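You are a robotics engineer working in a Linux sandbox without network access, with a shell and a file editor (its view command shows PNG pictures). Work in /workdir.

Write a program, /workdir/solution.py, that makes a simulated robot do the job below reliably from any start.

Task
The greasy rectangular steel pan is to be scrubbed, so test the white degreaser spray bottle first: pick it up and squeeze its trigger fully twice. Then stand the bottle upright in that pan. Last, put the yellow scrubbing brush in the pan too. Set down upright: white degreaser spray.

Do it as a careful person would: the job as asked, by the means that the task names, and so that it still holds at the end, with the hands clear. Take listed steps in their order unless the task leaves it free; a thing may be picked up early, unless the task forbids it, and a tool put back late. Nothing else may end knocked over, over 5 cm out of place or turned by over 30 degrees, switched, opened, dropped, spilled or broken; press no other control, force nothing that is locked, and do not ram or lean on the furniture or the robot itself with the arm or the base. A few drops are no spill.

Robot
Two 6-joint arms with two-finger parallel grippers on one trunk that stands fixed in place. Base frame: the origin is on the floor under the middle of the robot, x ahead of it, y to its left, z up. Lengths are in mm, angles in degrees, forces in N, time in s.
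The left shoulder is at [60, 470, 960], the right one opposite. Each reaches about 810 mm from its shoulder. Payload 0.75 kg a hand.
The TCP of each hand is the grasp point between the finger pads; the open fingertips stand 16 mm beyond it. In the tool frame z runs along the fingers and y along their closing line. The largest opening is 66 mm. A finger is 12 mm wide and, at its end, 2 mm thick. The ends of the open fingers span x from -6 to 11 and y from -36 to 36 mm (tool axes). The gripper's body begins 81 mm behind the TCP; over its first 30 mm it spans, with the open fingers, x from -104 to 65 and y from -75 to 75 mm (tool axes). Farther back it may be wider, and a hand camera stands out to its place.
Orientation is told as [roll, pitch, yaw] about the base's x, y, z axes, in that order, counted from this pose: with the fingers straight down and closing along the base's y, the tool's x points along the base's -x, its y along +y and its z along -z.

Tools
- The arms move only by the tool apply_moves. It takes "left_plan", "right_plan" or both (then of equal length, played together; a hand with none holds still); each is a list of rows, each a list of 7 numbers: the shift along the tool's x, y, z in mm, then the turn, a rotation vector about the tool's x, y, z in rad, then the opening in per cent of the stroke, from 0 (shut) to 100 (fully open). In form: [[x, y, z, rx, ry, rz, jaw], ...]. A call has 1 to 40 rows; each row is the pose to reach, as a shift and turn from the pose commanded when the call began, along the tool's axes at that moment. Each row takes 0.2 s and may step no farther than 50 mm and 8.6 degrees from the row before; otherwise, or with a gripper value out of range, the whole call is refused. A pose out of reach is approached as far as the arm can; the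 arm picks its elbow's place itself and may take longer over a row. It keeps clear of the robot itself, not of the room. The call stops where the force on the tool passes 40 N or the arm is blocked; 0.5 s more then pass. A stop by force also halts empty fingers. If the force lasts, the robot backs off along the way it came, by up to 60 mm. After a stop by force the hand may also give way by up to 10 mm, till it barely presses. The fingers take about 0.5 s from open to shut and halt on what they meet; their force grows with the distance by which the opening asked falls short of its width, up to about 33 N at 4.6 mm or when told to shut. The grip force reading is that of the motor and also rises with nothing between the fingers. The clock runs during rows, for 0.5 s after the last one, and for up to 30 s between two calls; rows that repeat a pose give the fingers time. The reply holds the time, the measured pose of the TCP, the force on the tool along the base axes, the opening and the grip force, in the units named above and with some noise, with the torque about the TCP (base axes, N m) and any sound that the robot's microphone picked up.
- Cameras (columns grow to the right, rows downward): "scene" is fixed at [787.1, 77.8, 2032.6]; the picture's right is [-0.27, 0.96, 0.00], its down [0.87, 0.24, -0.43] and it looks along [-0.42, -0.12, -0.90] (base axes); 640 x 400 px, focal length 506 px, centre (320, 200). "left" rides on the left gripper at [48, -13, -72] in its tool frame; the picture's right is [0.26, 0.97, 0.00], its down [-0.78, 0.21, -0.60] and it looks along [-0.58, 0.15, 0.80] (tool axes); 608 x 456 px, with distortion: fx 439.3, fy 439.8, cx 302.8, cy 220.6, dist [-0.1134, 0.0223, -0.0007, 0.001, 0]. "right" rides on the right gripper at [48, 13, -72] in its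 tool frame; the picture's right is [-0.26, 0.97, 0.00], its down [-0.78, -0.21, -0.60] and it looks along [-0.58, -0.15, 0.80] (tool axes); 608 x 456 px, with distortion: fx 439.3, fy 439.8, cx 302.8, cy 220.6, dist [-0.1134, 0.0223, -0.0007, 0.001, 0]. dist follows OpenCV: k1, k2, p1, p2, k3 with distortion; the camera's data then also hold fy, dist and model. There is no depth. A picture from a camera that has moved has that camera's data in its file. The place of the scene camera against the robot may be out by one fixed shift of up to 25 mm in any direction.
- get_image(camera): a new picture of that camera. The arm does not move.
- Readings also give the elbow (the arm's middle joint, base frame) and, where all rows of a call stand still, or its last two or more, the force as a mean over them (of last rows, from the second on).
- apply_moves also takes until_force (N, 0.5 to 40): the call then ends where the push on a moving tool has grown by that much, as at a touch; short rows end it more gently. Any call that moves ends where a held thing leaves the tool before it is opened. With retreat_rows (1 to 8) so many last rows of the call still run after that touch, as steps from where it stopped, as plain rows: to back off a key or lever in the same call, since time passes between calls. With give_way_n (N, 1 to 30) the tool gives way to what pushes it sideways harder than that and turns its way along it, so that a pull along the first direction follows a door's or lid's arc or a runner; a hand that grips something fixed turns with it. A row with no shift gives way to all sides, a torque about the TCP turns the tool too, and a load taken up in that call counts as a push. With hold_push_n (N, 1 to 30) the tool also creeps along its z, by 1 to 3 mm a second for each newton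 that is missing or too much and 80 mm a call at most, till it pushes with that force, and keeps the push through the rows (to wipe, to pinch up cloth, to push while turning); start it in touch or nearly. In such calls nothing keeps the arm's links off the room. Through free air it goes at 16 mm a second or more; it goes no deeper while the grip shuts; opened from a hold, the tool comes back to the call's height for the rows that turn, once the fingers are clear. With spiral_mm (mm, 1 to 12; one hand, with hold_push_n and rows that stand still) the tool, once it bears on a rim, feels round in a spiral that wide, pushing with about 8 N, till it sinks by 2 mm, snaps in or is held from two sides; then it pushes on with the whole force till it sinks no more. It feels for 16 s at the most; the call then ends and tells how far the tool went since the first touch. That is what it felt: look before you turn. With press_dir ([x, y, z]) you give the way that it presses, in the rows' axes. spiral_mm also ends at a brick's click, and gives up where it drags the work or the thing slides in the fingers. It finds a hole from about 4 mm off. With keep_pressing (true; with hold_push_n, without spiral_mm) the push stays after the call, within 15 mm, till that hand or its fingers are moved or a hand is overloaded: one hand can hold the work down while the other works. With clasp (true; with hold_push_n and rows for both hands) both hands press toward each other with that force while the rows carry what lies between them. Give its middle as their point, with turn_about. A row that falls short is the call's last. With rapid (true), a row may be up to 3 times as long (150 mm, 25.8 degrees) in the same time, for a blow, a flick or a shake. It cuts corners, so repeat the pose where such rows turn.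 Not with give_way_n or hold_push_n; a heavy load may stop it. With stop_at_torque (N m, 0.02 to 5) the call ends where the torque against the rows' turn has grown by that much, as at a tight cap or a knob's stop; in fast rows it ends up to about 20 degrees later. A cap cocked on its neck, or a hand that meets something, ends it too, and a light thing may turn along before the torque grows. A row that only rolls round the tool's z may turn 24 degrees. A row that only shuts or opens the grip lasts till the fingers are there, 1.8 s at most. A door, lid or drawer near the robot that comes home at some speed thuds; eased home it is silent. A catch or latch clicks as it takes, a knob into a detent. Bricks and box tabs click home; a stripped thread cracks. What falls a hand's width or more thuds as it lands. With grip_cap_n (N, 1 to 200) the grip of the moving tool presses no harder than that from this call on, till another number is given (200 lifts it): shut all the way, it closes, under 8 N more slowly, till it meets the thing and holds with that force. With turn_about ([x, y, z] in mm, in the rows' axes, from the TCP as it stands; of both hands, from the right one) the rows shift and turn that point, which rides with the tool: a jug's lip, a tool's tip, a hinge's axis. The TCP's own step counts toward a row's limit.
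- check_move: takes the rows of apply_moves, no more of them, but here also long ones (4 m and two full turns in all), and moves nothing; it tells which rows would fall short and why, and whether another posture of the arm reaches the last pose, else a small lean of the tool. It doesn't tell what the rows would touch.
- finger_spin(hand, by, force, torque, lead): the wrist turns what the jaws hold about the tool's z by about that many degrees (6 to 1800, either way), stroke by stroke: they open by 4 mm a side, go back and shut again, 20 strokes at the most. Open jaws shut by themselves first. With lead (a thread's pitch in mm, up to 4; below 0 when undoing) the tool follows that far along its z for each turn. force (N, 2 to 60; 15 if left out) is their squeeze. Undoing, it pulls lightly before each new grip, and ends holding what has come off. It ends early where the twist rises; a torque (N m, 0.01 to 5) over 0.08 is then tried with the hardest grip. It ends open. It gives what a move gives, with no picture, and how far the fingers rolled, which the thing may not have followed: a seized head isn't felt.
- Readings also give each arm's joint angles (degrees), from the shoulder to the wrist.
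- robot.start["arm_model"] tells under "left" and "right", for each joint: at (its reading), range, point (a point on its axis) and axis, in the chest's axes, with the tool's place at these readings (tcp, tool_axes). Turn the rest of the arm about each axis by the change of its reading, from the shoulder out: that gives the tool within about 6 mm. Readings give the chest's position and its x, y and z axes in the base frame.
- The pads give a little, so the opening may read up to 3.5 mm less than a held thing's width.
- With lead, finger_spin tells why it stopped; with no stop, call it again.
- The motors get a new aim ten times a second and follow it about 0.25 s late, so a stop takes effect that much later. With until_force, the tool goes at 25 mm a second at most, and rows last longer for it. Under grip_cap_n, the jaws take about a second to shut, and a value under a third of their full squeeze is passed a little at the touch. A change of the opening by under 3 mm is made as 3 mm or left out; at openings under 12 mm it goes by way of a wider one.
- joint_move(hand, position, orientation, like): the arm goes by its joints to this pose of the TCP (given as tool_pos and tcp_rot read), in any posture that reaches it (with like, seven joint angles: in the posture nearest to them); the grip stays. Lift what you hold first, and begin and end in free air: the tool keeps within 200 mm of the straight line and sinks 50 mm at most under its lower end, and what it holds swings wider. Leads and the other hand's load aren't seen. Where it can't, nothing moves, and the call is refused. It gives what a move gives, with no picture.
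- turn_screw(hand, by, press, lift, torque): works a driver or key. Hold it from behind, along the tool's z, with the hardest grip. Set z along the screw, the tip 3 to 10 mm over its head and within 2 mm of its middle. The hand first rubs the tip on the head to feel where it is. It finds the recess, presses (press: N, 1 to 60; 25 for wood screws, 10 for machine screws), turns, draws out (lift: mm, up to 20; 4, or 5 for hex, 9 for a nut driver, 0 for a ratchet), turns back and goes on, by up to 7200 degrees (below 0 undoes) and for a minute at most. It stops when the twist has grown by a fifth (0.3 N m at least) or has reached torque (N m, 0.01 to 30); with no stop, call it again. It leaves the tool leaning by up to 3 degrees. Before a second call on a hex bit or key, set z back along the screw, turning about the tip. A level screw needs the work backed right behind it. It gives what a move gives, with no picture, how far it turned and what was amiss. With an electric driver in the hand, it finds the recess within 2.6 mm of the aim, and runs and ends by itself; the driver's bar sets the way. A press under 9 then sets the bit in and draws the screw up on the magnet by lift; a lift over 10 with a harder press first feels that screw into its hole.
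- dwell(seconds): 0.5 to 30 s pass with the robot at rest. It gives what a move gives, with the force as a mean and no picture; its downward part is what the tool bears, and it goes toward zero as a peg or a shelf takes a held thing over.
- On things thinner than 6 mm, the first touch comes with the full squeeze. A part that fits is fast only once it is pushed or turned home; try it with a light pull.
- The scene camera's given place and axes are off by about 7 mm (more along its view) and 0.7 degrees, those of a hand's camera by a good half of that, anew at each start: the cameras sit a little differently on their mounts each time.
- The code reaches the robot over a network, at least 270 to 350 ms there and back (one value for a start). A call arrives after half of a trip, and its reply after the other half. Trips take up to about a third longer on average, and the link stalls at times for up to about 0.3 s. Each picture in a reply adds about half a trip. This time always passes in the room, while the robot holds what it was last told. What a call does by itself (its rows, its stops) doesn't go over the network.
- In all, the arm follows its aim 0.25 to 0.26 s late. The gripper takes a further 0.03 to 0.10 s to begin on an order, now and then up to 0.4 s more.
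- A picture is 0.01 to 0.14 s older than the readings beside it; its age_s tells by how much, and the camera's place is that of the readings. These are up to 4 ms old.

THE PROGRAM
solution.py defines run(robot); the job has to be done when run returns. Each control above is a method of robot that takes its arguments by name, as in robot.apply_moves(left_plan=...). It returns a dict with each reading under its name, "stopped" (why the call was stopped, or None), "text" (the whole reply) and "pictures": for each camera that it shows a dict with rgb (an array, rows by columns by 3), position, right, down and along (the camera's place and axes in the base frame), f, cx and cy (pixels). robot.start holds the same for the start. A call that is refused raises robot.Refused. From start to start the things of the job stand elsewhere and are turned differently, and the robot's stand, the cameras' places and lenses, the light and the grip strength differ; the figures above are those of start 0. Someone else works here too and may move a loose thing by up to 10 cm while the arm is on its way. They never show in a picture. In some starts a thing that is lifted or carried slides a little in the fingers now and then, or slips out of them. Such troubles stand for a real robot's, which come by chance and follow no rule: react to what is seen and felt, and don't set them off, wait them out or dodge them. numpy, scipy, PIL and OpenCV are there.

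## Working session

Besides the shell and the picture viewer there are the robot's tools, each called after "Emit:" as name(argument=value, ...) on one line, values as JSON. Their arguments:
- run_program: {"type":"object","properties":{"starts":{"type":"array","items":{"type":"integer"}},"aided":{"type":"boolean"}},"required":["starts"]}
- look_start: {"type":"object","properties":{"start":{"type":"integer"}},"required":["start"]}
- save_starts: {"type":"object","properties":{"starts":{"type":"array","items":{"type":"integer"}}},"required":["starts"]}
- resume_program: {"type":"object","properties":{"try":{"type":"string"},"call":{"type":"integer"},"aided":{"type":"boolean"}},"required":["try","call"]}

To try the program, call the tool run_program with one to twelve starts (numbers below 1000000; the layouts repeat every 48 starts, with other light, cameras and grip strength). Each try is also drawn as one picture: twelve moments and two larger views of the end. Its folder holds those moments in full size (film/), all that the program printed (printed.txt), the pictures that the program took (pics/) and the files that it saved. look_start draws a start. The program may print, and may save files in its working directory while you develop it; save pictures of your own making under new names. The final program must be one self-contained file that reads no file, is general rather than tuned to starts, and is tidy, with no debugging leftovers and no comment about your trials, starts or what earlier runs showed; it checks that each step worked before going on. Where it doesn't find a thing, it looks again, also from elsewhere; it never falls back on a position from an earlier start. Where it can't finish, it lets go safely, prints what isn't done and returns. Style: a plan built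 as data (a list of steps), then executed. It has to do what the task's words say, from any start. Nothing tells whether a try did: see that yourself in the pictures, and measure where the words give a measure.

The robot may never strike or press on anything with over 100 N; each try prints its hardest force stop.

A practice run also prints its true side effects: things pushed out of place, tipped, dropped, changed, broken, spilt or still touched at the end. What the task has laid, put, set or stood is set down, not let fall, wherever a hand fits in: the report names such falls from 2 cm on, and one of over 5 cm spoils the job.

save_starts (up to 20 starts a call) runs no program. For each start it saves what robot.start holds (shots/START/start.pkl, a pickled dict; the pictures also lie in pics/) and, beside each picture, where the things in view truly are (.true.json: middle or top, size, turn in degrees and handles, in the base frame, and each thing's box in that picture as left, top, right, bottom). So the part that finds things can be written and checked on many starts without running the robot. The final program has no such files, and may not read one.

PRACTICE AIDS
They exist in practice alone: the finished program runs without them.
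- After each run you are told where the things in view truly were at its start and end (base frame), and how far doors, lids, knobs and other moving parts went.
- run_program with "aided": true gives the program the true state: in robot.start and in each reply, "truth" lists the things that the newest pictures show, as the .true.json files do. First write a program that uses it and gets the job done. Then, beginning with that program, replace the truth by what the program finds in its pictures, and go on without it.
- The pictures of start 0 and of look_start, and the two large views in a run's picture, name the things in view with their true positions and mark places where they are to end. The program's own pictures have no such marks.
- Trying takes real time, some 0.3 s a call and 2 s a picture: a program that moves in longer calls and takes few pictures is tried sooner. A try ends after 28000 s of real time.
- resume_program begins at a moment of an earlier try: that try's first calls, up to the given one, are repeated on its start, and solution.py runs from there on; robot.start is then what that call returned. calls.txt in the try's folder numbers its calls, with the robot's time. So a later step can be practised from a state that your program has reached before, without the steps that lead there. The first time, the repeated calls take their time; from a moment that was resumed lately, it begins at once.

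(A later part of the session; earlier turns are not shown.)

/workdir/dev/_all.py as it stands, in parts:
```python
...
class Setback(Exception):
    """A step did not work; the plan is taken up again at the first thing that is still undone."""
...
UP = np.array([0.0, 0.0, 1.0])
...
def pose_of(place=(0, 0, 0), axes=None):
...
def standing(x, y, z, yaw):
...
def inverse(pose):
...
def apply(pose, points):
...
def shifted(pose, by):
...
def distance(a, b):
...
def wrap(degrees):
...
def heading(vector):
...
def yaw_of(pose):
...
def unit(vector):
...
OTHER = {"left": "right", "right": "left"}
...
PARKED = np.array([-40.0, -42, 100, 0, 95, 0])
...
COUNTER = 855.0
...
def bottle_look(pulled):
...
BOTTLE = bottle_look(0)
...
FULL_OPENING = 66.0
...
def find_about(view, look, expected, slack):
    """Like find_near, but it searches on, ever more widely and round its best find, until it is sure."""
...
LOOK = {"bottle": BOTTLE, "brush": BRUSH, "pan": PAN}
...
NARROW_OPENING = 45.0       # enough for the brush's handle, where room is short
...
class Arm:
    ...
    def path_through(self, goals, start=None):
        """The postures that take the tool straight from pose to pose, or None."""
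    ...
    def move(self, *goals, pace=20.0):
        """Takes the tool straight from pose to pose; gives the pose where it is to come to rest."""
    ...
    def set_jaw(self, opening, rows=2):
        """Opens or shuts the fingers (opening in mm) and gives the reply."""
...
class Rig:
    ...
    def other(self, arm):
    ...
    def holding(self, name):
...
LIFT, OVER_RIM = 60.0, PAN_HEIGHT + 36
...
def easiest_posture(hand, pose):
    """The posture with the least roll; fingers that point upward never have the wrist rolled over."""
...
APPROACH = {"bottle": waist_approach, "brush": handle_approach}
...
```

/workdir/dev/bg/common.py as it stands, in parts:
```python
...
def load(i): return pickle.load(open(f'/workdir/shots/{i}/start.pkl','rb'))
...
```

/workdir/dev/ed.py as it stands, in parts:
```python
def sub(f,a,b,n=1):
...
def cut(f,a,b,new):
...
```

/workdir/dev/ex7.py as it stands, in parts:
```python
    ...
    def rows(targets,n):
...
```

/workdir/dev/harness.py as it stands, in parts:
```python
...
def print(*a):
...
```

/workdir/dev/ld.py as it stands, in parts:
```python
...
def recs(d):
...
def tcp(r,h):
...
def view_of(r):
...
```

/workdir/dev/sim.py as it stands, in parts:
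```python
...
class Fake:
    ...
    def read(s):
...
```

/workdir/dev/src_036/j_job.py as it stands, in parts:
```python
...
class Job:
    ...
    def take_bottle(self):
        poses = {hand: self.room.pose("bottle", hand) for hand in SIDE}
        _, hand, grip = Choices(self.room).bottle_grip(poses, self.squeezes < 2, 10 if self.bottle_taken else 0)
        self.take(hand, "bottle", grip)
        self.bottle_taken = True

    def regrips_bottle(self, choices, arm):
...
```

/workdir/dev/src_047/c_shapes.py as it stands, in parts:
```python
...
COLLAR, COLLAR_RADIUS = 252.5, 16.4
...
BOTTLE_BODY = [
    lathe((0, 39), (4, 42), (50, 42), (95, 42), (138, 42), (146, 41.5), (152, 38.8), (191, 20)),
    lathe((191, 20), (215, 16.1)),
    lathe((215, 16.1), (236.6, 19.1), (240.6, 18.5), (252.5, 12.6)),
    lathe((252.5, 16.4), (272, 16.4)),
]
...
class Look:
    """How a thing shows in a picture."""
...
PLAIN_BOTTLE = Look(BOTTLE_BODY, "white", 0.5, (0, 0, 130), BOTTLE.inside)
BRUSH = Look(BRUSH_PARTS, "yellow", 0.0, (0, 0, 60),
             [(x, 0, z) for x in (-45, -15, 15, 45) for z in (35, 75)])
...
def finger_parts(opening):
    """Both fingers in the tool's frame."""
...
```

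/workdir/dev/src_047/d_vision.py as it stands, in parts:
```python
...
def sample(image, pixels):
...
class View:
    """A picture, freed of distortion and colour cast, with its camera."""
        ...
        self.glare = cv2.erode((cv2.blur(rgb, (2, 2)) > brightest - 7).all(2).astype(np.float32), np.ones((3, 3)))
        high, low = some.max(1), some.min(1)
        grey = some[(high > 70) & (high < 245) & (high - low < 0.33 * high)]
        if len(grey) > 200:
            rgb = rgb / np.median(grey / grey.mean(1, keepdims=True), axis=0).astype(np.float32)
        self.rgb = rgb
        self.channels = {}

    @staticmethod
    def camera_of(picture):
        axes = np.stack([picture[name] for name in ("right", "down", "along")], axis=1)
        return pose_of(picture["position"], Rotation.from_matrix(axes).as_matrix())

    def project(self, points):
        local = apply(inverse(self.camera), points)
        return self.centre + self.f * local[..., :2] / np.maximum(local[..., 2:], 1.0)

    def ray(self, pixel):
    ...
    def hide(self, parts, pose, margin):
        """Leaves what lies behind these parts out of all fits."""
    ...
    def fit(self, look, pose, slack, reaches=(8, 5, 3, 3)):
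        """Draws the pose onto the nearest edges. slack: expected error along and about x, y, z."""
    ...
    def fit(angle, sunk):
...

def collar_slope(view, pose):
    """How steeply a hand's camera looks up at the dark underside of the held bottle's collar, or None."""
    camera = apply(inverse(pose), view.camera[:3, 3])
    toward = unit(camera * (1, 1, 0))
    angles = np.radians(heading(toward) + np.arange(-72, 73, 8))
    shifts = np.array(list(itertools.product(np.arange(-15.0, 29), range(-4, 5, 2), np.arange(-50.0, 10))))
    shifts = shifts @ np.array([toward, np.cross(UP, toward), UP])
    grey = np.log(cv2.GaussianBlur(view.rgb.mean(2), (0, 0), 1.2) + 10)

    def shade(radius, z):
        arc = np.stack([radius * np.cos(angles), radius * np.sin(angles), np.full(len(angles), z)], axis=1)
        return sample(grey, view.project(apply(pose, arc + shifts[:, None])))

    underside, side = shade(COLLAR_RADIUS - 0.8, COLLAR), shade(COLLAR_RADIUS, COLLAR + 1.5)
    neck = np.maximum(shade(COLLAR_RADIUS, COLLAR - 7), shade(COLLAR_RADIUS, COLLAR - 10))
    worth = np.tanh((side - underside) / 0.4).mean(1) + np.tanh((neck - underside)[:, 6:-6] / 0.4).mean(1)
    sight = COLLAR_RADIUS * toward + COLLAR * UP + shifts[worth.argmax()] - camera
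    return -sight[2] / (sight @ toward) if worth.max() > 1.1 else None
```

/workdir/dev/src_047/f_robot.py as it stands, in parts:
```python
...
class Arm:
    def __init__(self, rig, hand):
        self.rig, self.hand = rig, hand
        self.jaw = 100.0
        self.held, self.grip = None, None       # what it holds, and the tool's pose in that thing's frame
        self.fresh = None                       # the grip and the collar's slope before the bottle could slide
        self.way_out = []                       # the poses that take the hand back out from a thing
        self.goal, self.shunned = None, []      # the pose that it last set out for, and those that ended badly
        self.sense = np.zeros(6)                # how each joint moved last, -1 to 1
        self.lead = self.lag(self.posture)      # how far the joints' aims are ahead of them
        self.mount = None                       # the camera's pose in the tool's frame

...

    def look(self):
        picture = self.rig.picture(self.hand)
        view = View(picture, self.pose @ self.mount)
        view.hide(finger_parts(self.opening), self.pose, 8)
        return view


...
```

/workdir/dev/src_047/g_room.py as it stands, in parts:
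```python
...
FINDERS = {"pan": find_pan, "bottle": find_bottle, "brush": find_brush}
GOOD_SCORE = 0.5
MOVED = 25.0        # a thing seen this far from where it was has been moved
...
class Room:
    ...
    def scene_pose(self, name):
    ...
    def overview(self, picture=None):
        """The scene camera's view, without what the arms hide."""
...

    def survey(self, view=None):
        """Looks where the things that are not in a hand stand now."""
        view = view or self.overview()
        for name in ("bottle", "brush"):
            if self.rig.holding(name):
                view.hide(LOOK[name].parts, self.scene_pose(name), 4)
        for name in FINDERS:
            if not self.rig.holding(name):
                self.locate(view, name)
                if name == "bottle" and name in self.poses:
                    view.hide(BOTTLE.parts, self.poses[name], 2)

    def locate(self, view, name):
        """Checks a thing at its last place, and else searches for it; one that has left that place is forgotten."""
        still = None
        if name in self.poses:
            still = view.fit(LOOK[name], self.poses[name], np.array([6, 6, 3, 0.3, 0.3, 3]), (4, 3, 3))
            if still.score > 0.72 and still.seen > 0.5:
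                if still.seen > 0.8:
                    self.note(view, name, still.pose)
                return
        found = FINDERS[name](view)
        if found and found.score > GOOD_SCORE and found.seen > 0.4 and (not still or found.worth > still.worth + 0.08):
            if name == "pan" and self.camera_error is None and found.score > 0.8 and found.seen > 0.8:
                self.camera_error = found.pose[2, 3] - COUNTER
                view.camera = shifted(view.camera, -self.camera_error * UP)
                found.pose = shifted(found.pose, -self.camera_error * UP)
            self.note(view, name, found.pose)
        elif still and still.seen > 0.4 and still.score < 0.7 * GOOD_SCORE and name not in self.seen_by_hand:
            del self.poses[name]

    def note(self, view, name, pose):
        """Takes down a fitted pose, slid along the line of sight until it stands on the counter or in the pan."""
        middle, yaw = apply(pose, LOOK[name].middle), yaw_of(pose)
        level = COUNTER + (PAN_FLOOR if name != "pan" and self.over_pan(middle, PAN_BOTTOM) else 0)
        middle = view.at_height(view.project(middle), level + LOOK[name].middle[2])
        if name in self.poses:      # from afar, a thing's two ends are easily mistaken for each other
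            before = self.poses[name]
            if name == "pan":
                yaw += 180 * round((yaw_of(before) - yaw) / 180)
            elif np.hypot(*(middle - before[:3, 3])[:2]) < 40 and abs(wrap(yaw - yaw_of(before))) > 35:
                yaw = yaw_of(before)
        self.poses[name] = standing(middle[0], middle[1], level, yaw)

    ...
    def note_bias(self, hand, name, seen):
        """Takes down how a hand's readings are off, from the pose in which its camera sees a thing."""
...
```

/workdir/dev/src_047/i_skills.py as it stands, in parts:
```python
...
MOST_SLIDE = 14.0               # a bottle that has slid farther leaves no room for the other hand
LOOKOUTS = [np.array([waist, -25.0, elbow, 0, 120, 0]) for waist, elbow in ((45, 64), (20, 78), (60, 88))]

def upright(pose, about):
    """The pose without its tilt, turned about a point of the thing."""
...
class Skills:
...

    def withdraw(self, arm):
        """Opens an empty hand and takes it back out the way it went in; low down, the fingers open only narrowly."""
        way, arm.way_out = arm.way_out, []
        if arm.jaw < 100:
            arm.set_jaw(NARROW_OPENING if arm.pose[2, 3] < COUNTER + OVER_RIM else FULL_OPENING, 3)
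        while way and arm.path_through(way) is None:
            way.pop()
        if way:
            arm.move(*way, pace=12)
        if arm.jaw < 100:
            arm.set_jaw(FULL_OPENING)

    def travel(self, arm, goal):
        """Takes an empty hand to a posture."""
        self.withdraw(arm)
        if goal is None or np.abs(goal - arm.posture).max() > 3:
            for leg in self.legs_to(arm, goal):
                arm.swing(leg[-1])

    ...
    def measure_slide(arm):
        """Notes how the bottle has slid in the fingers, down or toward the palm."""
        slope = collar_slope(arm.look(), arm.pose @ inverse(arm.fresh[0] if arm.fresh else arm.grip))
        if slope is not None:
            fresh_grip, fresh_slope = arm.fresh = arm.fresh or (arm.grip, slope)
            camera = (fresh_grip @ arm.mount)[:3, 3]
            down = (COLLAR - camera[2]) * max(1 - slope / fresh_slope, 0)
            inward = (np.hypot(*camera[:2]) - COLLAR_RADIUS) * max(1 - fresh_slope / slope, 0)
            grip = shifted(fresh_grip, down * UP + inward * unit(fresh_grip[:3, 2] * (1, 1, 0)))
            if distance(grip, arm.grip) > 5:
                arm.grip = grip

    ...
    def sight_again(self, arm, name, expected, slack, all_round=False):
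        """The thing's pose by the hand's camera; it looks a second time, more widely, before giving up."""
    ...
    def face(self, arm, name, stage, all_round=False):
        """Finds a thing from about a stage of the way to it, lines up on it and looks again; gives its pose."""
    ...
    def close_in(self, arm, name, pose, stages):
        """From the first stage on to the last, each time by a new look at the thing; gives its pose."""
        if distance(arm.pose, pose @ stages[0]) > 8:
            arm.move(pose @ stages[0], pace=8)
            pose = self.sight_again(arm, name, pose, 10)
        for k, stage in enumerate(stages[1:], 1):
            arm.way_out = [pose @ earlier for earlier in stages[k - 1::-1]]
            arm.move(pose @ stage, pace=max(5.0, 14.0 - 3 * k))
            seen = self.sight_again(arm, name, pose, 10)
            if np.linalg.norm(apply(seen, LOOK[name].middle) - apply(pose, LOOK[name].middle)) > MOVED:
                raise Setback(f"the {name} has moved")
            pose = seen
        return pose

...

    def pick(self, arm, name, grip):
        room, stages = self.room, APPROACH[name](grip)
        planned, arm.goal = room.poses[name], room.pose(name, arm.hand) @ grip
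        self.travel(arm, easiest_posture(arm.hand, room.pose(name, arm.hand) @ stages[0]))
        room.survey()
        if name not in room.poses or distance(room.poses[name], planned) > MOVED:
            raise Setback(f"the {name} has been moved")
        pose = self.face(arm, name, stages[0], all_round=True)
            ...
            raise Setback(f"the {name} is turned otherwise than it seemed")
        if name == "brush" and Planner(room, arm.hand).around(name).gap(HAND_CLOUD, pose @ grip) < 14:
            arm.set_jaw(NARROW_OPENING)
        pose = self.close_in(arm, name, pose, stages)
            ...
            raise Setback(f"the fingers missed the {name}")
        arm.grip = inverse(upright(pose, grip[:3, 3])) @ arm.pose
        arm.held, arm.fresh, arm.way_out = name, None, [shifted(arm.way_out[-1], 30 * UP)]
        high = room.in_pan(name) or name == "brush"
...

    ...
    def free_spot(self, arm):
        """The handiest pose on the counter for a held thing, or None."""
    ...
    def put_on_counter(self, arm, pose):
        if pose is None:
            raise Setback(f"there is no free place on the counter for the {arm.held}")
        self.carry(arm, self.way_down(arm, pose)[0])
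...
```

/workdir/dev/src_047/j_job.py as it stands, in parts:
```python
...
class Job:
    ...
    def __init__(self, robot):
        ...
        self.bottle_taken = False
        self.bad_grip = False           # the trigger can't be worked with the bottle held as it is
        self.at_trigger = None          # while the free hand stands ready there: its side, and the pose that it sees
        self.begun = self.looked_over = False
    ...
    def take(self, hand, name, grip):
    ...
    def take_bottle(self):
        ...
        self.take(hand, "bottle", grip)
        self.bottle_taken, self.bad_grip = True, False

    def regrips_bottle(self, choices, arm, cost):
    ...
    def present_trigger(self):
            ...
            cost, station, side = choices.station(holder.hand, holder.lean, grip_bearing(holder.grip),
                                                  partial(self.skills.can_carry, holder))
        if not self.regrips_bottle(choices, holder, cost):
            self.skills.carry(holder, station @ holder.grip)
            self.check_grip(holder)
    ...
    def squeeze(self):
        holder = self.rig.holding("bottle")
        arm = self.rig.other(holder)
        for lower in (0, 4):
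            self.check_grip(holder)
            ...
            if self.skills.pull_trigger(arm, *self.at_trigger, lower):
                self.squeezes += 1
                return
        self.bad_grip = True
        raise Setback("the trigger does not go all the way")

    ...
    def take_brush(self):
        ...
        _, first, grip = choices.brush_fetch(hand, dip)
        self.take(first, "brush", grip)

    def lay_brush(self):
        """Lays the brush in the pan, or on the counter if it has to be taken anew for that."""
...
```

```bash
cd /workdir/dev; cat > t_bias.py <<'E'
from ld import *
np.set_printoptions(suppress=True,precision=0,linewidth=200)
D=[];B=[]
for f in sorted(glob.glob('/workdir/runs/04[0-48]*/log.txt')+glob.glob('/workdir/runs/036*/log.txt')):
    d=f.split('/')[-2]; R=recs(d); last={}
    for k,r in enumerate(R):
        for n,tn in (('brush','scrubbing brush'),('bottle','white degreaser spray'),('pan','steam pan')):
            t=r['truth'].get(tn)
            if any(v[0]==n for v in r['held'].values()) or not t: last.pop(n,None); continue
            if r['cam']!='scene': continue
            c=np.array(t['centre'])
            if n in last and np.linalg.norm(c-last[n][0])>6: D.append((d[:3]+'_'+d[9:],k,n,round(np.linalg.norm(c-last[n][0])),round(wrap(t['yaw']-last[n][1]))))
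            last[n]=c,t['yaw']
        if k+1<len(R) and r['fits'] and r['fits'][0][3][-1] is True and r['fits'][0][2] is not None:
            n=r['fits'][0][0]; h=r['cam']
            if r['fits'][0][3][0]==20:
                old=r['biases'].get(h,r['biases'].get(OTHER[h],np.zeros(3))); new=R[k+1]['biases'].get(h)
                if new is not None: B.append((n,h in r['biases'],np.hypot(*(new-old)[:2]),np.hypot(*new[:2]),d))
print(D)
for n in ('bottle','brush'):
    for own in (True,False):
        x=np.array([b[2:4] for b in B if b[0]==n and b[1]==own])
        if len(x): print(n,own,len(x),'change',np.percentile(x[:,0],[50,75,90,97,100]),'abs',np.percentile(x[:,1],[50,75,90,97,100]))
print([(b[0],round(b[2]),round(b[3]),b[4]) for b in B if b[2]>32])
E
python t_bias.py
```

```text
[('036_2016', 38, 'brush', 96, 0), ('036_2027', 38, 'brush', 72, -1), ('036_2029', 37, 'brush', 249, -38), ('036_2029', 37, 'bottle', 265, -90), ('040_3038', 51, 'brush', 55, -3), ('040_3058', 52, 'brush', 58, 0), ('040_3058', 53, 'brush', 39, 0), ('041_2028', 42, 'brush', 58, 1), ('041_2028', 43, 'brush', 23, 1), ('041_4059', 37, 'brush', 68, 0), ('041_4063', 36, 'brush', 51, 0), ('042_4059', 37, 'brush', 57, -3), ('042_4059', 38, 'brush', 30, 0), ('042_5046', 41, 'brush', 65, 0), ('043_6006', 41, 'brush', 91, 0), ('043_6023', 40, 'brush', 56, 0), ('043_6040', 41, 'brush', 59, 1), ('043_6045', 71, 'bottle', 332, 86), ('044_7023', 40, 'brush', 73, -5), ('044_7028', 49, 'brush', 56, 1), ('044_7028', 50, 'brush', 18, 0), ('048_8023', 36, 'brush', 61, 0)]
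bottle True 14 change [ 5.  6.  8. 13. 16.] abs [32. 39. 53. 58. 59.]
bottle False 57 change [25. 38. 50. 59. 68.] abs [31. 41. 51. 61. 68.]
brush True 73 change [14. 19. 24. 31. 39.] abs [22. 30. 36. 40. 46.]
[('bottle', 45, 45, '041_start2052'), ('bottle', 52, 52, '041_start4052'), ('bottle', 42, 42, '041_start4059'), ('bottle', 41, 41, '041_start4063'), ('bottle', 36, 36, '041_start4069'), ('bottle', 41, 41, '042_start4059'), ('bottle', 36, 36, '042_start4069'), ('brush', 33, 46, '042_start4071'), ('bottle', 68, 68, '042_start4079'), ('brush', 39, 28, '042_start4079'), ('bottle', 50, 50, '042_start5052'), ('bottle', 38, 38, '042_start5059'), ('bottle', 50, 50, '043_start5052'), ('bottle', 47, 47, '043_start6006'), ('bottle', 59, 59, '043_start6045'), ('bottle', 60, 60, '044_start6045'), ('bottle', 54, 54, '044_start7014'), ('bottle', 37, 37, '044_start7019'), ('bottle', 43, 43, '044_start7028'), ('bottle', 47, 47, '044_start7033'), ('bottle', 34, 34, '044_start7042'), ('bottle', 38, 38, '048_start8018')]
```

```bash
cd /workdir/dev; grep -h "SHUT\|PULL" ../runs/048_start8018/log.txt | cut -c1-200; awk '{print $1,$3}' ../runs/047_start8018/calls.txt | grep -n get_image | awk '{split($1,a,":"); printf "%s ",a[1]}'; echo; ls ../runs/047_start8018/pics/*.png | xargs -n1 basename | sed 's/.png//' | tail -n +4 | head -60 | cat -n | awk '$2~/^1[4-7]/{printf "%s:%s ",$1,$2}'; echo; grep -h "SHUT" ../runs/04[0-8]*/log.txt | awk '{print $NF, $4}' | sort -n | uniq | head -30 | tr '\n' ';'
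```

```text
   [128 t268] SHUT 49.6 true [332.2 106.8 911. ] yaw -64 tilt 1 trigger 20.7
   [132 t288] PULL 22 0.5811843614872821
   [142 t317] SHUT 49.6 true [329.9 107.1 908. ] yaw -71 tilt 2 trigger 21.9
   [146 t336] PULL 22 0.6208121806273238

33:140_right 34:142_right 35:143_left 36:144_right 37:146_right 38:151_right 39:156_left 40:157_right 41:160_right 42:162_right 43:167_right 44:171_left 45:173_right 46:175_right 47:177_right 
20.7 49.6;21.8 50.8;21.9 49.6;22.0 46.7;22.0 46.8;22.0 47.0;22.0 47.1;22.0 47.2;22.0 47.5;22.0 47.8;22.0 47.9;22.0 48.2;22.0 48.3;22.0 48.4;22.0 48.5;22.0 48.6;22.0 48.7;22.0 48.9;22.0 49.0;22.0 49.1;22.0 49.2;22.0 49.3;22.0 49.4;22.0 49.5;22.0 49.6;22.0 49.7;22.0 49.8;22.0 49.9;22.0 50.0;22.0 50.1;
```

```bash
cd /workdir/dev; cat > t_pull.py <<'E'
from ld import *
import re,sys
from multiprocessing import Pool
np.set_printoptions(suppress=True,precision=1,linewidth=200)
def one(f):
    d=f.split('/')[-2]; out=[]; last=None
    for k,r in enumerate(recs(d),1):
        h=r['cam']
        if h=='scene' or r['held'][OTHER[h]][0]!='bottle': continue
        if r['fits'] and r['fits'][-1][2] is not None: last=r['fits'][-1][2]
        elif r['read'][h+'_opening']<58 and last is not None:
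            v=view_of(r); s=find_about(v,bottle_look(22),last,10)
            if not s: continue
            L=inverse(s.pose)@tcp(r,h); w=r['read'][h+'_opening']
            tips=[apply(L,(2.7,sg*w/2,10)) for sg in (-1,1)]; tips.sort(key=lambda t:-t[0])
            y=L[:3,1]*np.sign(L[0,1])
            out.append(f"{d[:3]}_{d[9:]} {h[0]} w {w} F {r['read'][h+'_grasp_force']} trig {r['truth'].get('degreaser trigger',{}).get('now')} sc {s.score:.2f} front {tips[0]} back {tips[1]} roll {np.degrees(np.arcsin(y[2])):.0f} yaw {heading(y):.0f}")
    return out
if __name__=='__main__':
    with Pool(2) as p:
        for o in p.map(one,sorted(f for a in sys.argv[1:] for f in glob.glob(f'/workdir/runs/{a}*/log.txt'))): print('\n'.join(o))
E
OMP_NUM_THREADS=1 python t_pull.py 044 048; python - <<'E'
import json
t=json.load(open('/workdir/shots/0/pics/000_scene.true.json')) if 0 else None
import glob
f=glob.glob('/workdir/shots/0/**/*scene.true.json',recursive=True)[0]
t=json.load(open(f)); t=t['things'] if isinstance(t,dict) else t
for x in t:
    if 'degreaser' in x['name']: print(x)
E
```

```text
044_6043 l w 49.3 F 32.4 trig 22.0 sc 0.66 front [ 28.5 -15.9 243.5] back [-18.8  -1.9 243.6] roll -0 yaw -16
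044_6043 l w 50.2 F 33.3 trig 22.0 sc 0.64 front [ 30.3 -14.5 245.1] back [-18.9  -4.5 245.6] roll -1 yaw -11
044_6045 l w 48.3 F 31.7 trig 22.0 sc 0.69 front [ 28.1 -20.3 247.2] back [-18.9  -8.8 247.2] roll 0 yaw -14
044_6045 l w 49.0 F 30.8 trig 22.0 sc 0.60 front [ 30.  -16.3 251.6] back [-18.2  -7.4 251.5] roll 0 yaw -11
044_7001 r w 49.3 F 33.0 trig 22.0 sc 0.68 front [ 28.7  16.9 240.9] back [-18.9   4.1 242. ] roll -1 yaw 15
044_7001 r w 49.0 F 32.9 trig 22.0 sc 0.64 front [ 29.8  16.8 248.7] back [-18.3   7.5 249.4] roll -1 yaw 11
044_7005 l w 49.0 F 30.2 trig 22.0 sc 0.58 front [ 30.  -15.9 246.6] back [-18.2  -7.  247.8] roll -1 yaw -10
044_7005 l w 50.5 F 29.8 trig 22.0 sc 0.66 front [ 31.1 -13.1 249.3] back [-18.6  -4.4 250.6] roll -2 yaw -10
044_7010 r w 49.9 F 33.1 trig 22.0 sc 0.63 front [ 29.6  16.3 245. ] back [-19.    4.9 245.2] roll -0 yaw 13
044_7010 r w 50.0 F 32.6 trig 22.0 sc 0.62 front [ 30.   15.6 246.1] back [-18.9   5.2 245.8] roll 0 yaw 12
044_7014 l w 50.1 F 32.4 trig 22.0 sc 0.66 front [ 29.2 -18.8 244. ] back [-19.2  -6.1 243.9] roll 0 yaw -15
044_7014 l w 50.4 F 33.1 trig 22.0 sc 0.72 front [ 30.3 -17.8 245.5] back [-19.   -7.5 245.4] roll 0 yaw -12
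044_7019 l w 50.3 F 32.4 trig 22.0 sc 0.59 front [ 30.5  12.4 250.4] back [-18.   -1.  250.5] roll -0 yaw 15
044_7019 l w 50.7 F 33.1 trig 22.0 sc 0.66 front [ 31.7  10.7 254. ] back [-18.1   1.2 254.1] roll -0 yaw 11
044_7023 l w 50.3 F 32.2 trig 22.0 sc 0.48 front [ 30.4  14.7 247.7] back [-19.1   5.7 247.9] roll -0 yaw 10
044_7023 l w 50.7 F 32.1 trig 22.0 sc 0.62 front [ 31.3  11.6 247.8] back [-18.4   1.6 248.2] roll -0 yaw 11
044_7028 l w 50.6 F 32.5 trig 22.0 sc 0.62 front [ 31.6  11.7 247.6] back [-18.2   2.8 247.3] roll 0 yaw 10
044_7028 l w 50.6 F 33.0 trig 22.0 sc 0.61 front [ 31.6  11.6 248.2] back [-18.2   2.7 248. ] roll 0 yaw 10
044_7033 l w 48.9 F 32.6 trig 22.0 sc 0.62 front [ 29.2 -17.3 235.9] back [-18.7  -7.5 235.9] roll 0 yaw -12
044_7033 l w 50.2 F 33.0 trig 22.0 sc 0.69 front [ 29.9 -15.5 242.8] back [-19.1  -4.7 241.2] roll 2 yaw -12
044_7037 l w 49.9 F 32.8 trig 22.0 sc 0.74 front [ 29.9 -15.  255.8] back [-18.9  -4.4 256.4] roll -1 yaw -12
044_7037 l w 50.4 F 32.8 trig 22.0 sc 0.76 front [ 30.8 -12.9 256.3] back [-18.4  -2.4 257. ] roll -1 yaw -12
044_7042 l w 50.1 F 32.5 trig 22.0 sc 0.59 front [ 30.2 -13.2 244.3] back [-18.4  -1.  243.5] roll 1 yaw -14
044_7042 l w 50.1 F 32.2 trig 22.0 sc 0.59 front [ 30.3 -13.7 245. ] back [-18.5  -2.5 244.9] roll 0 yaw -13
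048_8016 l w 48.7 F 32.5 trig 22.0 sc 0.61 front [ 29.2 -17.4 243.8] back [-18.4  -6.9 243.8] roll -0 yaw -13
048_8016 l w 49.9 F 32.6 trig 22.0 sc 0.59 front [ 30.2 -14.8 244.8] back [-18.6  -4.4 245.6] roll -1 yaw -12
048_8018 r w 49.6 F 28.6 trig 20.7 sc 0.58 front [ 25.9  19.4 243.6] back [-18.8  -2.1 242.3] roll 2 yaw 26
048_8018 r w 49.6 F 28.3 trig 22.0 sc 0.62 front [ 28.9  15.8 248.5] back [-18.6   1.4 248.3] roll 0 yaw 17
048_8023 l w 50.4 F 32.6 trig 22.0 sc 0.49 front [ 32.2   9.8 237.8] back [-17.8   3.7 240.1] roll -3 yaw 7
048_8023 l w 50.7 F 32.9 trig 22.0 sc 0.57 front [ 30.8  11.5 244.1] back [-18.5  -0.1 243.9] roll 0 yaw 13
{'name': 'white degreaser spray', 'centre': [590.0, -339.0, 1010.0], 'size': [97.0, 84.0, 310.0], 'yaw': 122.0, 'tilt': 0, 'foot_top_z': [855.0, 1165.0], 'box': [91, 263, 186, 332]}
{'name': 'degreaser trigger', 'centre': [608.0, -367.0, 1120.0], 'handles': [[612.0, -373.0, 1107.0]], 'moves': 'turns', 'axis': [0.85, 0.53, 0.0], 'pivot': [603.0, -359.0, 1147.0], 'now': -0.0, 'shut_open': [0.0, 22.0], 'box': [106, 284, 113, 295]}
```

```bash
cd /workdir/dev; cat ed.py; python - <<'E'
from ed import *
cut('d_vision.py','def collar_slope(view, pose):',None,'') if 0 else None
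s=open('src/d_vision.py').read()
i=s.index('def collar_slope(view, pose):')
s=s[:i]+'''def collar_sight(view, pose):
    """In the frame of a held bottle's pose: the camera, and its line of sight to the collar's dark underside."""
    camera = apply(inverse(pose), view.camera[:3, 3])
    toward = unit(camera * (1, 1, 0))
    angles = np.radians(heading(toward) + np.arange(-72, 73, 8))
    shifts = np.array(list(itertools.product(np.arange(-15.0, 29), range(-4, 5, 2), np.arange(-50.0, 10))))
    shifts = shifts @ np.array([toward, np.cross(UP, toward), UP])
    grey = np.log(cv2.GaussianBlur(view.rgb.mean(2), (0, 0), 1.2) + 10)

    def shade(radius, z):
        arc = np.stack([radius * np.cos(angles), radius * np.sin(angles), np.full(len(angles), z)], axis=1)
        return sample(grey, view.project(apply(pose, arc + shifts[:, None])))

    underside, side = shade(COLLAR_RADIUS - 0.8, COLLAR), shade(COLLAR_RADIUS, COLLAR + 1.5)
    neck = np.maximum(shade(COLLAR_RADIUS, COLLAR - 7), shade(COLLAR_RADIUS, COLLAR - 10))
    worth = np.tanh((side - underside) / 0.4).mean(1) + np.tanh((neck - underside)[:, 6:-6] / 0.4).mean(1)
    sight = COLLAR_RADIUS * toward + COLLAR * UP - camera
    return (sight, sight + shifts[worth.argmax()]) if worth.max() > 1.1 else None


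def bottle_slide(view, pose):
    """By how much a held bottle has slid from a pose, in that pose's frame, or None where it doesn't show."""
    if (sights := collar_sights(view, pose)) is None:
        return None
    expected, seen = sights
    guesses = [pose @ pose_of(seen * (expected[2] - down) / seen[2] - expected) for down in range(-6, 61, 11)]
    best = max((view.fit(NECK, guess, np.array([5, 5, 4, 8, 8, 0.3]), (24, 16, 12, 8, 5, 3)) for guess in guesses),
               key=lambda s: s.score)
    return apply(inverse(pose) @ best.pose, NECK.middle) - NECK.middle if best.score > 0.2 else None


'''
s=s.replace('''def collar_sight(view, pose):
    """In the frame of a held bottle's pose: the camera, and its line of sight to the collar's dark underside."""''','''def collar_sights(view, pose):
    """The lines of sight to the dark underside of a held bottle's collar, as expected and as seen, or None."""''')
open('src/d_vision.py','w').write(s)
sub('c_shapes.py','BRUSH = Look(','NECK = Look(BOTTLE_BODY[1:3], "white", 0.7, (0, 0, 225), [(0, 0, 225)])\nBRUSH = Look(')
sub('f_robot.py','# the grip and the collar\'s slope before the bottle could slide','# the grip before the thing could slide')
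sub('f_robot.py','''    def look(self):
        picture = self.rig.picture(self.hand)
        view = View(picture, self.pose @ self.mount)
        view.hide(finger_parts(self.opening), self.pose, 8)
        return view
''','''    def look(self, past_fingers=True):
        view = View(self.rig.picture(self.hand), self.pose @ self.mount)
        if past_fingers:
            view.hide(finger_parts(self.opening), self.pose, 8)
        return view
''')
cut('i_skills.py','        slope = collar_slope(','    @staticmethod\n    def measure_pivot','''        view = arm.look(past_fingers=False)
        slide = bottle_slide(view, arm.pose @ inverse(arm.fresh))
        if slide is not None and distance(shifted(arm.fresh, -slide), arm.grip) > 5:
            arm.grip = shifted(arm.fresh, -slide)

''')
E
grep -n "def measure_slide" -A12 src/i_skills.py; tail -5 src/c_shapes.py | cat -A | tail -3
```

```text
def sub(f,a,b,n=1):
    s=open('/workdir/dev/src/'+f).read(); assert s.count(a)>=1,(f,a); assert n==0 or s.count(a)==n,(f,a,s.count(a)); open('/workdir/dev/src/'+f,'w').write(s.replace(a,b))
def cut(f,a,b,new):
    s=open('/workdir/dev/src/'+f).read(); i=s.index(a); j=s.index(b,i) if b else len(s); open('/workdir/dev/src/'+f,'w').write(s[:i]+new+s[j:])
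90:    def measure_slide(arm):
91-        """Notes how the bottle has slid in the fingers, down or toward the palm."""
92-        view = arm.look(past_fingers=False)
93-        slide = bottle_slide(view, arm.pose @ inverse(arm.fresh))
94-        if slide is not None and distance(shifted(arm.fresh, -slide), arm.grip) > 5:
95-            arm.grip = shifted(arm.fresh, -slide)
96-
97-    @staticmethod
98-    def measure_pivot(arm):
99-        """Notes how the brush has turned in the fingers; gives whether it has."""
100-        pose = pivoted_brush(arm.look(), arm.pose, arm.grip)
101-        if pose is not None:
102-            arm.grip = inverse(pose) @ arm.pose
FINGERS = Look(finger_parts(FULL_OPENING), "black", 0.0, (0, 0, 16), [(0, -37, 8), (0, 37, 8)])$
$
$
```

```bash
cd /workdir/dev; python - <<'E'
from ed import *
sub('i_skills.py','''        arm.grip = inverse(upright(pose, grip[:3, 3])) @ arm.pose
        arm.held, arm.fresh, arm.way_out = name, None, [shifted(arm.way_out[-1], 30 * UP)]''',
'''        arm.grip = arm.fresh = inverse(upright(pose, grip[:3, 3])) @ arm.pose
        arm.held, arm.way_out = name, [shifted(arm.way_out[-1], 30 * UP)]''')
cut('i_skills.py','    def withdraw(self, arm):','    def travel(','''    def withdraw(self, arm):
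        """Opens an empty hand and takes it back out the way it went in; low down, the fingers open only narrowly."""
        way = [pose for pose in arm.way_out
               if distance(pose, arm.way_out[-1]) < distance(arm.pose, arm.way_out[-1]) + 12]
        arm.way_out = way[1:]       # what is left to try if this is stopped
        if arm.jaw < 100:
            arm.set_jaw(NARROW_OPENING if arm.pose[2, 3] < COUNTER + OVER_RIM else FULL_OPENING, 3)
        while way and arm.path_through(way) is None:
            way.pop()
        if way:
            arm.move(*way, pace=12)
        arm.way_out = []
        if arm.jaw < 100:
            arm.set_jaw(FULL_OPENING)

''')
cut('i_skills.py','    def pick(self, arm, name, grip):','        if name == "brush" and Planner','''    def check_place(self, name, planned):
        if name not in self.room.poses or distance(self.room.poses[name], planned) > MOVED:
            raise Setback(f"the {name} has been moved")

    def come_up_to(self, arm, name, stage):
        """Brings an empty hand to the first stage before a standing thing; gives its pose by that hand's camera."""
        room = self.room
        planned, bias = room.poses[name], room.bias(arm.hand)
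        self.travel(arm, easiest_posture(arm.hand, room.pose(name, arm.hand) @ stage))
        room.survey()
        self.check_place(name, planned)
        pose, facing = self.face(arm, name, stage, all_round=True), arm.posture
        if np.hypot(*(room.bias(arm.hand) - bias)[:2]) > DOUBTFUL:
            if name not in room.survey():
                self.travel(arm, PARKED)
                room.survey()
            if name in room.poses:
                room.note_bias(arm.hand, name, pose)
            self.check_place(name, planned)
            self.travel(arm, facing)
        if abs(wrap(yaw_of(pose) - yaw_of(planned))) > 36:
            room.poses[name] = standing(*room.poses[name][:3, 3], yaw_of(pose))
            raise Setback(f"the {name} is turned otherwise than it seemed")
        return pose

    def pick(self, arm, name, grip):
        room, stages = self.room, APPROACH[name](grip)
        arm.goal = room.pose(name, arm.hand) @ grip
        pose = self.come_up_to(arm, name, stages[0])
''')
sub('i_skills.py','LOOKOUTS = [','DOUBTFUL = 20.0                 # a thing found so far off may have been moved while the hand was hiding it\nLOOKOUTS = [')
cut('g_room.py','    def survey(self, view=None):','    def note(self','''    def survey(self, view=None):
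        """Looks where the things that are not in a hand stand now; gives those that show well."""
        view, shown = view or self.overview(), []
        for name in ("bottle", "brush"):
            if self.rig.holding(name):
                view.hide(LOOK[name].parts, self.scene_pose(name), 4)
        for name in FINDERS:
            if not self.rig.holding(name):
                shown += [name] * self.locate(view, name)
                if name == "bottle" and name in self.poses:
                    view.hide(BOTTLE.parts, self.poses[name], 2)
        return shown

    def locate(self, view, name):
        """Looks for a thing at its last place and then all over; one that has left that place is forgotten."""
        still = None
        if name in self.poses:
            still = view.fit(LOOK[name], self.poses[name], np.array([6, 6, 3, 0.3, 0.3, 3]), (4, 3, 3))
            if still.score > 0.72 and still.seen > 0.5:
                if still.seen > 0.8:
                    self.note(view, name, still.pose)
                return True
        found = FINDERS[name](view)
        if found and found.score > GOOD_SCORE and found.seen > 0.4 and (not still or found.worth > still.worth + 0.08):
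            if name == "pan" and self.camera_error is None and found.score > 0.8 and found.seen > 0.8:
                self.camera_error = found.pose[2, 3] - COUNTER
                view.camera = shifted(view.camera, -self.camera_error * UP)
                found.pose = shifted(found.pose, -self.camera_error * UP)
            self.note(view, name, found.pose)
            return True
        if still and still.seen > 0.4 and still.score < 0.7 * GOOD_SCORE and name not in self.seen_by_hand:
            del self.poses[name]
        return False

''')
E
python - <<'E'
from ld import *
np.set_printoptions(suppress=True,precision=0,linewidth=200)
# drift between first and last sighting in a pick; how often the survey before it shows the thing
D={}
for f in sorted(glob.glob('/workdir/runs/04[0-48]*/log.txt')):
    d=f.split('/')[-2]; R=recs(d); first=None
    for k,r in enumerate(R):
        if r['fits'] and r['fits'][0][2] is not None:
            n,e,p,a=r['fits'][0]; m=apply(p,LOOK[n].middle)
            if a==(20,True): first=m; last=m; name=n
            elif first is not None and a[0]<=22: last=m
        elif first is not None and not r['fits']:
            if any(v[0]==name for v in r['held'].values()): D.setdefault(name,[]).append((np.hypot(*(last-first)[:2]),d))
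            first=None
for n,v in D.items(): print(n,len(v),np.percentile([x[0] for x in v],[50,90,97,100]),sorted(v)[-3:])
E
```

```text
bottle 70 [ 3.  7.  9. 11.] [(np.float64(8.842072448542607), '042_start4059'), (np.float64(8.922190334827905), '041_start4059'), (np.float64(11.276227447012046), '042_start4079')]
brush 68 [ 5.  8. 10. 13.] [(np.float64(10.42950026810513), '041_start2052'), (np.float64(10.559761000786304), '041_start4063'), (np.float64(12.812160195975089), '042_start4071')]
```

```bash
cd /workdir/dev; python - <<'E'
from ed import *
sub('i_skills.py','''        if distance(arm.pose, pose @ stages[0]) > 8:
            arm.move(pose @ stages[0], pace=8)
            pose = self.sight_again(arm, name, pose, 10)
''','''        place = apply(pose, LOOK[name].middle)
        if distance(arm.pose, pose @ stages[0]) > 8:
            arm.move(pose @ stages[0], pace=8)
            pose = self.sight_again(arm, name, pose, 10)
''')
sub('i_skills.py','''            seen = self.sight_again(arm, name, pose, 10)
            if np.linalg.norm(apply(seen, LOOK[name].middle) - apply(pose, LOOK[name].middle)) > MOVED:
                raise Setback(f"the {name} has moved")
            pose = seen
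''','''            pose = self.sight_again(arm, name, pose, 10)
            if np.linalg.norm(apply(pose, LOOK[name].middle) - place) > MOVED:
                raise Setback(f"the {name} has moved")
''')
sub('j_job.py','''        self.bad_grip = False           # the trigger can't be worked with the bottle held as it is
''','''        self.bad_grip = False           # a stroke of the trigger has failed with the bottle held as it is
        self.brush_tries = 0            # how often the brush has been brought to a place since it was taken
''')
sub('j_job.py','''        self.bottle_taken, self.bad_grip = True, False
''','''        self.bottle_taken = True
''')
sub('j_job.py','''partial(self.skills.can_carry, holder))
''','''partial(self.skills.can_carry, holder))
        self.bad_grip = False
''')
sub('j_job.py','''        arm = self.rig.other(holder)
        for lower in (0, 4):''','''        arm, self.bad_grip = self.rig.other(holder), True
        for lower in (0, 4):''')
sub('j_job.py','''                self.squeezes += 1
                return
        self.bad_grip = True
''','''                self.squeezes, self.bad_grip = self.squeezes + 1, False
                return
''')
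sub('j_job.py','''        self.take(first, "brush", grip)
''','''        self.take(first, "brush", grip)
        self.brush_tries = 0
''')
sub('j_job.py','''        if pose is None:
            self.skills.put_on_counter(arm, self.skills.free_spot(arm))''','''        self.brush_tries += 1
        if pose is None or self.brush_tries % 3 == 0:
            self.skills.put_on_counter(arm, self.skills.free_spot(arm))''')
E
python - <<'E'
from ld import *
np.set_printoptions(suppress=True,precision=0,linewidth=200)
D=[]
for f in sorted(glob.glob('/workdir/runs/04[0-48]*/log.txt')):
    d=f.split('/')[-2]; R=recs(d); first=None
    for k,r in enumerate(R):
        if r['fits'] and r['fits'][0][2] is not None and r['held'][OTHER[r['cam']]][0]=='bottle':
            n,e,p,a=r['fits'][0]; m=apply(p,LOOK[n].middle)
            if a==(20,False): first=m; D.append([0,d])
            elif first is not None and a[0]<=22: D[-1][0]=max(D[-1][0],round(np.linalg.norm(m-first)))
        else: first=None
print(sorted(D)[-6:],len(D))
E
grep -v "bottle sc\|brush sc\|brushlook\|heard: click\|survey" ../runs/046_start7035/log.txt | cut -c1-170 | tail -42; sed -n 140,460p src/h_plans.py | grep -n "def "
```

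```text
[[8, '043_start6045'], [9, '041_start4059'], [9, '042_start4059'], [10, '044_start6045'], [11, '043_start6013'], [11, '043_start6023']] 51
   [148 t316] INJECT [45.5  0.   0. ] [ 69. -39.   4.]
   [149 t316] over pan sc 0.52 seen 0.47 bias [-48.7  20.6   4.6] believed [ 58.  -42.9 139.6] true [476.5  99.  988. ] yaw 113 tilt 6 inpan [ 47.3 -33.  133. ]
  setback: a pose is out of the right arm's reach
stand the bottle upright in the pan
   [155 t332] carried to [384.8 161.9 997. ] yaw 151 err 13.8 open 31.1 q [ 60.  35.  54. -54. -14.  55.]
   [156 t332] over pan sc 0.62 seen 0.70 bias [-61.4  12.    4.6] believed [ 27.5  43.2 137.4] true [404.3 145.1 991. ] yaw 131 tilt 4 inpan [  9.   43.7 136. ]
   [158 t338] over pan sc 0.92 seen 0.55 bias [-40.9  23.6   4.6] believed [ 32.8  41.  141.4] true [431.2 157.  999. ] yaw 130 tilt 3 inpan [ 38.3  40.  144. ]
  setback: a pose is out of the right arm's reach
stand the bottle upright in the pan
   [164 t350] carried to [ 446.2  155.5 1003.1] yaw 148 err 12.4 open 31.1 q [ 55.  43.  39. -79. -13.  81.]
   [165 t350] over pan sc 0.82 seen 0.76 bias [-40.4  23.8   4.6] believed [ 52.5   6.6 143.5] true [ 464.   135.9 1002. ] yaw 128 tilt 3 inpan [ 55.5   5.  147. ]
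  setback: a pose is out of the right arm's reach
stand the bottle upright in the pan
   [172 t368] carried to [485.4 108.2 997.9] yaw 156 err 10.7 open 31.1 q [ 46.  42.  41. -81. -31.  85.]
   [173 t368] over pan sc 0.74 seen 0.51 bias [-44.1  24.2   4.6] believed [ 64.4 -56.5 138.3] true [504.7  89.5 999. ] yaw 136 tilt 2 inpan [ 66.5 -55.7 144. ]
  setback: a pose is out of the right arm's reach
stand the bottle upright in the pan
   [176 t368] route right 2 legs
   [181 t394] carried to [ 402.2  184.3 1001.7] yaw 139 err 12.7 open 31.1 q [ 64.  43.  39.  70.  -5. -71.]
   [182 t394] over pan sc 0.82 seen 0.68 bias [-27.2  18.4   4.6] believed [ 21.5  65.5 142.1] true [409.4 172.5 996. ] yaw 122 tilt 4 inpan [ 27.6  64.5 141. ]
  setback: a pose is out of the right arm's reach
stand the bottle upright in the pan
   [190 t417] carried to [ 447.5  153.6 1001.1] yaw 148 err 10.1 open 31.1 q [ 55.  43.  40. -77. -13.  79.]
   [191 t417] over pan sc 0.83 seen 0.74 bias [-39.9  23.2   4.6] believed [ 52.5   5.  141.5] true [466.9 134.8 999. ] yaw 127 tilt 3 inpan [ 57.5   2.6 144. ]
  setback: a pose is out of the right arm's reach
stand the bottle upright in the pan
   [199 t441] carried to [ 477.7  125.6 1000.3] yaw 118 err 11.4 open 31.1 q [ 61.  43.  40.  81. -23. -84.]
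   [200 t441] over pan sc 0.82 seen 0.66 bias [-28.5  13.7   4.6] believed [ 58.9 -20.6 140.7] true [483.2 116.6 992. ] yaw 101 tilt 4 inpan [ 62.1 -21.4 137. ]
  setback: a pose is out of the right arm's reach
stand the bottle upright in the pan
   [206 t454] carried to [ 444.5  148.1 1002.3] yaw 121 err 10.8 open 31.3 q [ 64.  43.  40.  82. -23. -85.]
   [207 t454] over pan sc 0.90 seen 0.64 bias [-28.5  13.5   4.6] believed [ 42.5  16.2 142.7] true [450.7 138.7 995. ] yaw 105 tilt 4 inpan [ 45.6  14.3 140. ]
  setback: a pose is out of the right arm's reach
stand the bottle upright in the pan
   [213 t467] carried to [ 410.   166.1 1001.2] yaw 124 err 10.4 open 31.3 q [ 67.  43.  39.  83. -23. -87.]
   [214 t467] over pan sc 0.87 seen 0.63 bias [-27.6  12.8   4.6] believed [ 21.9  50.5 141.6] true [416.  157.8 995. ] yaw 108 tilt 4 inpan [ 25.7  48.5 140. ]
  setback: a pose is out of the right arm's reach
   [215 t467] route right 2 legs
   [220 t489] carried to [ 599.6 -189.7  921.4] yaw 170 err 2.0 open 31.3 q [  9.  43.  54. -79. -82.  81.]
   [231 t508] touch -10.2 xy [-1.   1.6] open 31.3 true [ 620.6 -205.3  855. ] yaw 149 tilt 1
Not done: stand the bottle upright in the pan; pick up the brush; put the brush in the pan; take the hands clear and look the work over
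END calls 239 pics 100 t 526.6 cpu 107
2:    def handling(self, tools, least, name, *without):
12:    def taking(self, name, pose, grip):
18:    def putting(self, name, pose, grip, *without):
29:    def stations(self):
41:    def holding_at(self, place, bearing):
51:    def squeezing_at(self, place, yaw):
60:    def crowding(held_at, side):
68:    def counter_places(self, depths=(320, 350, 390, 440, 490)):
72:    def spot_below(self, load):
77:    def within_swing(self, arm):
83:    def counter_options(self, arm):
87:        def ranked(poses):
100:    def pan_options(self, arm):
111:    def comes_from(self, lean, tool):
117:    def bottle_places(self):
132:    def room_for(self, name, pose):
141:    def brush_places(self, dip):
159:    def brush_place(self, foot, dip):
170:    def brush_grip(self, dip):
174:    def brush_grip_at(self, pose, dip):
182:    def __init__(self, room):
186:    def for_other(self, hand, pose):
191:    def brush_stop(self, hand, dip, next_dip):
209:    def brush_fetch(self, hand, dip):
222:    def brush_use(self, hand, dip, foot):
234:    def brush_way(self, x, y):
248:    def with_brush_room(self, hand, options, passable=anywhere):
259:    def bottle_place(self, hand, lean=-90):
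265:    def least_place(self):
269:    def station(self, hand, lean, held_at, passable=anywhere):
285:    def cost_anew(self, lean):
289:    def bottle_grip(self, poses, squeeze, reluctance=0.0):
305:    def bottle_stop(self, arm, squeeze, passable):
```

```bash
cd /workdir/dev; export OMP_NUM_THREADS=1; cat > t_col4.py <<'E'
from ld import *
from multiprocessing import Pool
np.set_printoptions(suppress=True,precision=0,linewidth=200)
def one(a):
    d,k,h,seq,first,g,r=a
    P=tcp(r,h)@inverse(g); v=View(picture(r),tcp(r,h)@r['mount'][h])
    s=bottle_slide(v,P); t=unit(-g[:3,2]*(1,1,0))
    return d,seq,first,None if s is None else (s@t,s@np.cross(UP,t),s[2])
if __name__=='__main__':
    with Pool(2) as p: R=p.map(one,pickle.load(open('collar.pkl','rb')),8)
    print(len(R),sum(r[3] is None for r in R)); rows={}
    for d,seq,first,s in R: rows.setdefault((d,seq),[]).append(s)
    for key,v in rows.items():
        a=np.array([s for s in v if s])
        if np.abs(np.diff(a[:,2])).max(initial=0)>7 or abs(a[:,1]).max()>6 or None in v: print(key[0][:3]+'_'+key[0][9:],key[1],' '.join('-' if s is None else '%.0f,%.0f,%.0f'%s for s in v[:14]))
E
time python t_col4.py; grep -n "measure_slide\|survey" sim.py
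```

```text
997 7
036_2028 1 -0,2,-2 4,2,-5 5,2,-5 5,2,-5 5,2,-5 6,2,-4 7,2,-6 7,2,-5 7,2,-5 7,2,-5 7,2,-5 7,2,-5 7,2,-5 7,2,-5
036_2031 1 -0,-1,-1 4,0,-31 9,0,-36
036_2034 1 2,0,-2 6,-2,-51 11,-4,-59
040_2028 1 -1,3,1 10,0,-44 8,-0,-43
040_3033 1 -1,-0,0 -1,-0,0 -1,-0,0 -1,-0,0 -1,-0,1 4,-0,0 1,0,9 6,-0,-1 5,-0,-1
040_3041 1 -0,2,1 3,2,-6 2,2,-4 2,2,-4 1,2,-3 7,2,-4 6,3,-4 7,2,-4 3,3,6 10,2,-5 10,2,-5 10,2,-5
042_4069 2 -0,-0,0 7,0,-28 7,0,-28
042_4069 3 -1,-1,1 15,1,-49 15,1,-49
042_4079 1 -0,-1,0 -0,-1,0 2,-3,-4 3,-3,-5 1,-2,-2 -2,-2,1 -1,-2,-2 -6,-1,11 -6,-1,10
043_6027 2 1,-0,-0 1,-0,0 18,-0,-10 18,-0,-10 18,-1,-10 18,-0,-10 19,-0,-10 19,-0,-10 19,-0,-10
043_6036 1 -0,1,0 4,1,-8 4,1,-8 5,1,-8 5,1,-8 4,1,-8 4,1,-8 4,1,-9 4,1,-8
043_6043 1 -0,-3,-0 0,-3,-0 -0,-3,-1 -0,-3,-1 1,-3,-1 3,-3,-1 2,-3,0 10,-2,-10 10,-2,-10 10,-2,-10 10,-2,-10
043_6045 2 -1,-1,1 -2,-2,2 3,-1,-7
043_6045 3 0,-1,1 0,-1,1 -0,-1,1 -0,-1,1 -0,-1,1 0,-1,1 0,-1,1 9,-0,-13 9,-0,-13 10,-0,-13 14,-0,-18 15,-0,-19
044_7005 1 -1,-2,-0 7,2,-32 7,2,-31
044_7028 1 0,0,0 2,1,-56 3,1,-55
045_7037 1 -1,0,0 -1,0,1 -1,0,0 -1,0,0 -1,0,0 -0,0,0 0,0,-0 0,0,0 0,0,0 0,0,0 - - - -
046_6045 1 -2,-2,0 7,-1,-17 6,-1,-18 6,-1,-17 6,-2,-18 7,-2,-17 8,-1,-18 10,-0,-19
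046_6045 2 -1,-2,-3 -2,-2,1 -1,-2,-3 -1,-1,-0 -1,-1,1 3,-2,-6
046_7018 1 -1,-1,0 22,2,-47 21,2,-47 21,2,-47 21,2,-47 33,-3,-60 33,-3,-59 33,-3,-59 23,1,-50
046_7035 2 0,0,1 2,-1,-35 4,-1,-36
048_8018 2 0,-1,0 6,0,-54 6,1,-54
73:def survey(room,view=None):
78:    survey(room); room.biases[arm.hand]=-room.rig.robot.err
95:Room.survey=survey; Room.overview=lambda *a:None; Room.check_over_pan=over; Room.sight=sight; Arm.calibrate=cal; Arm.look=lambda a:None; Skills.measure_slide=staticmethod(slide); Skills.measure_pivot=staticmethod(pivot); A.trigger_pull=lambda v,p:22
real	1m32.854s
user	2m43.715s
sys	0m17.389s
```

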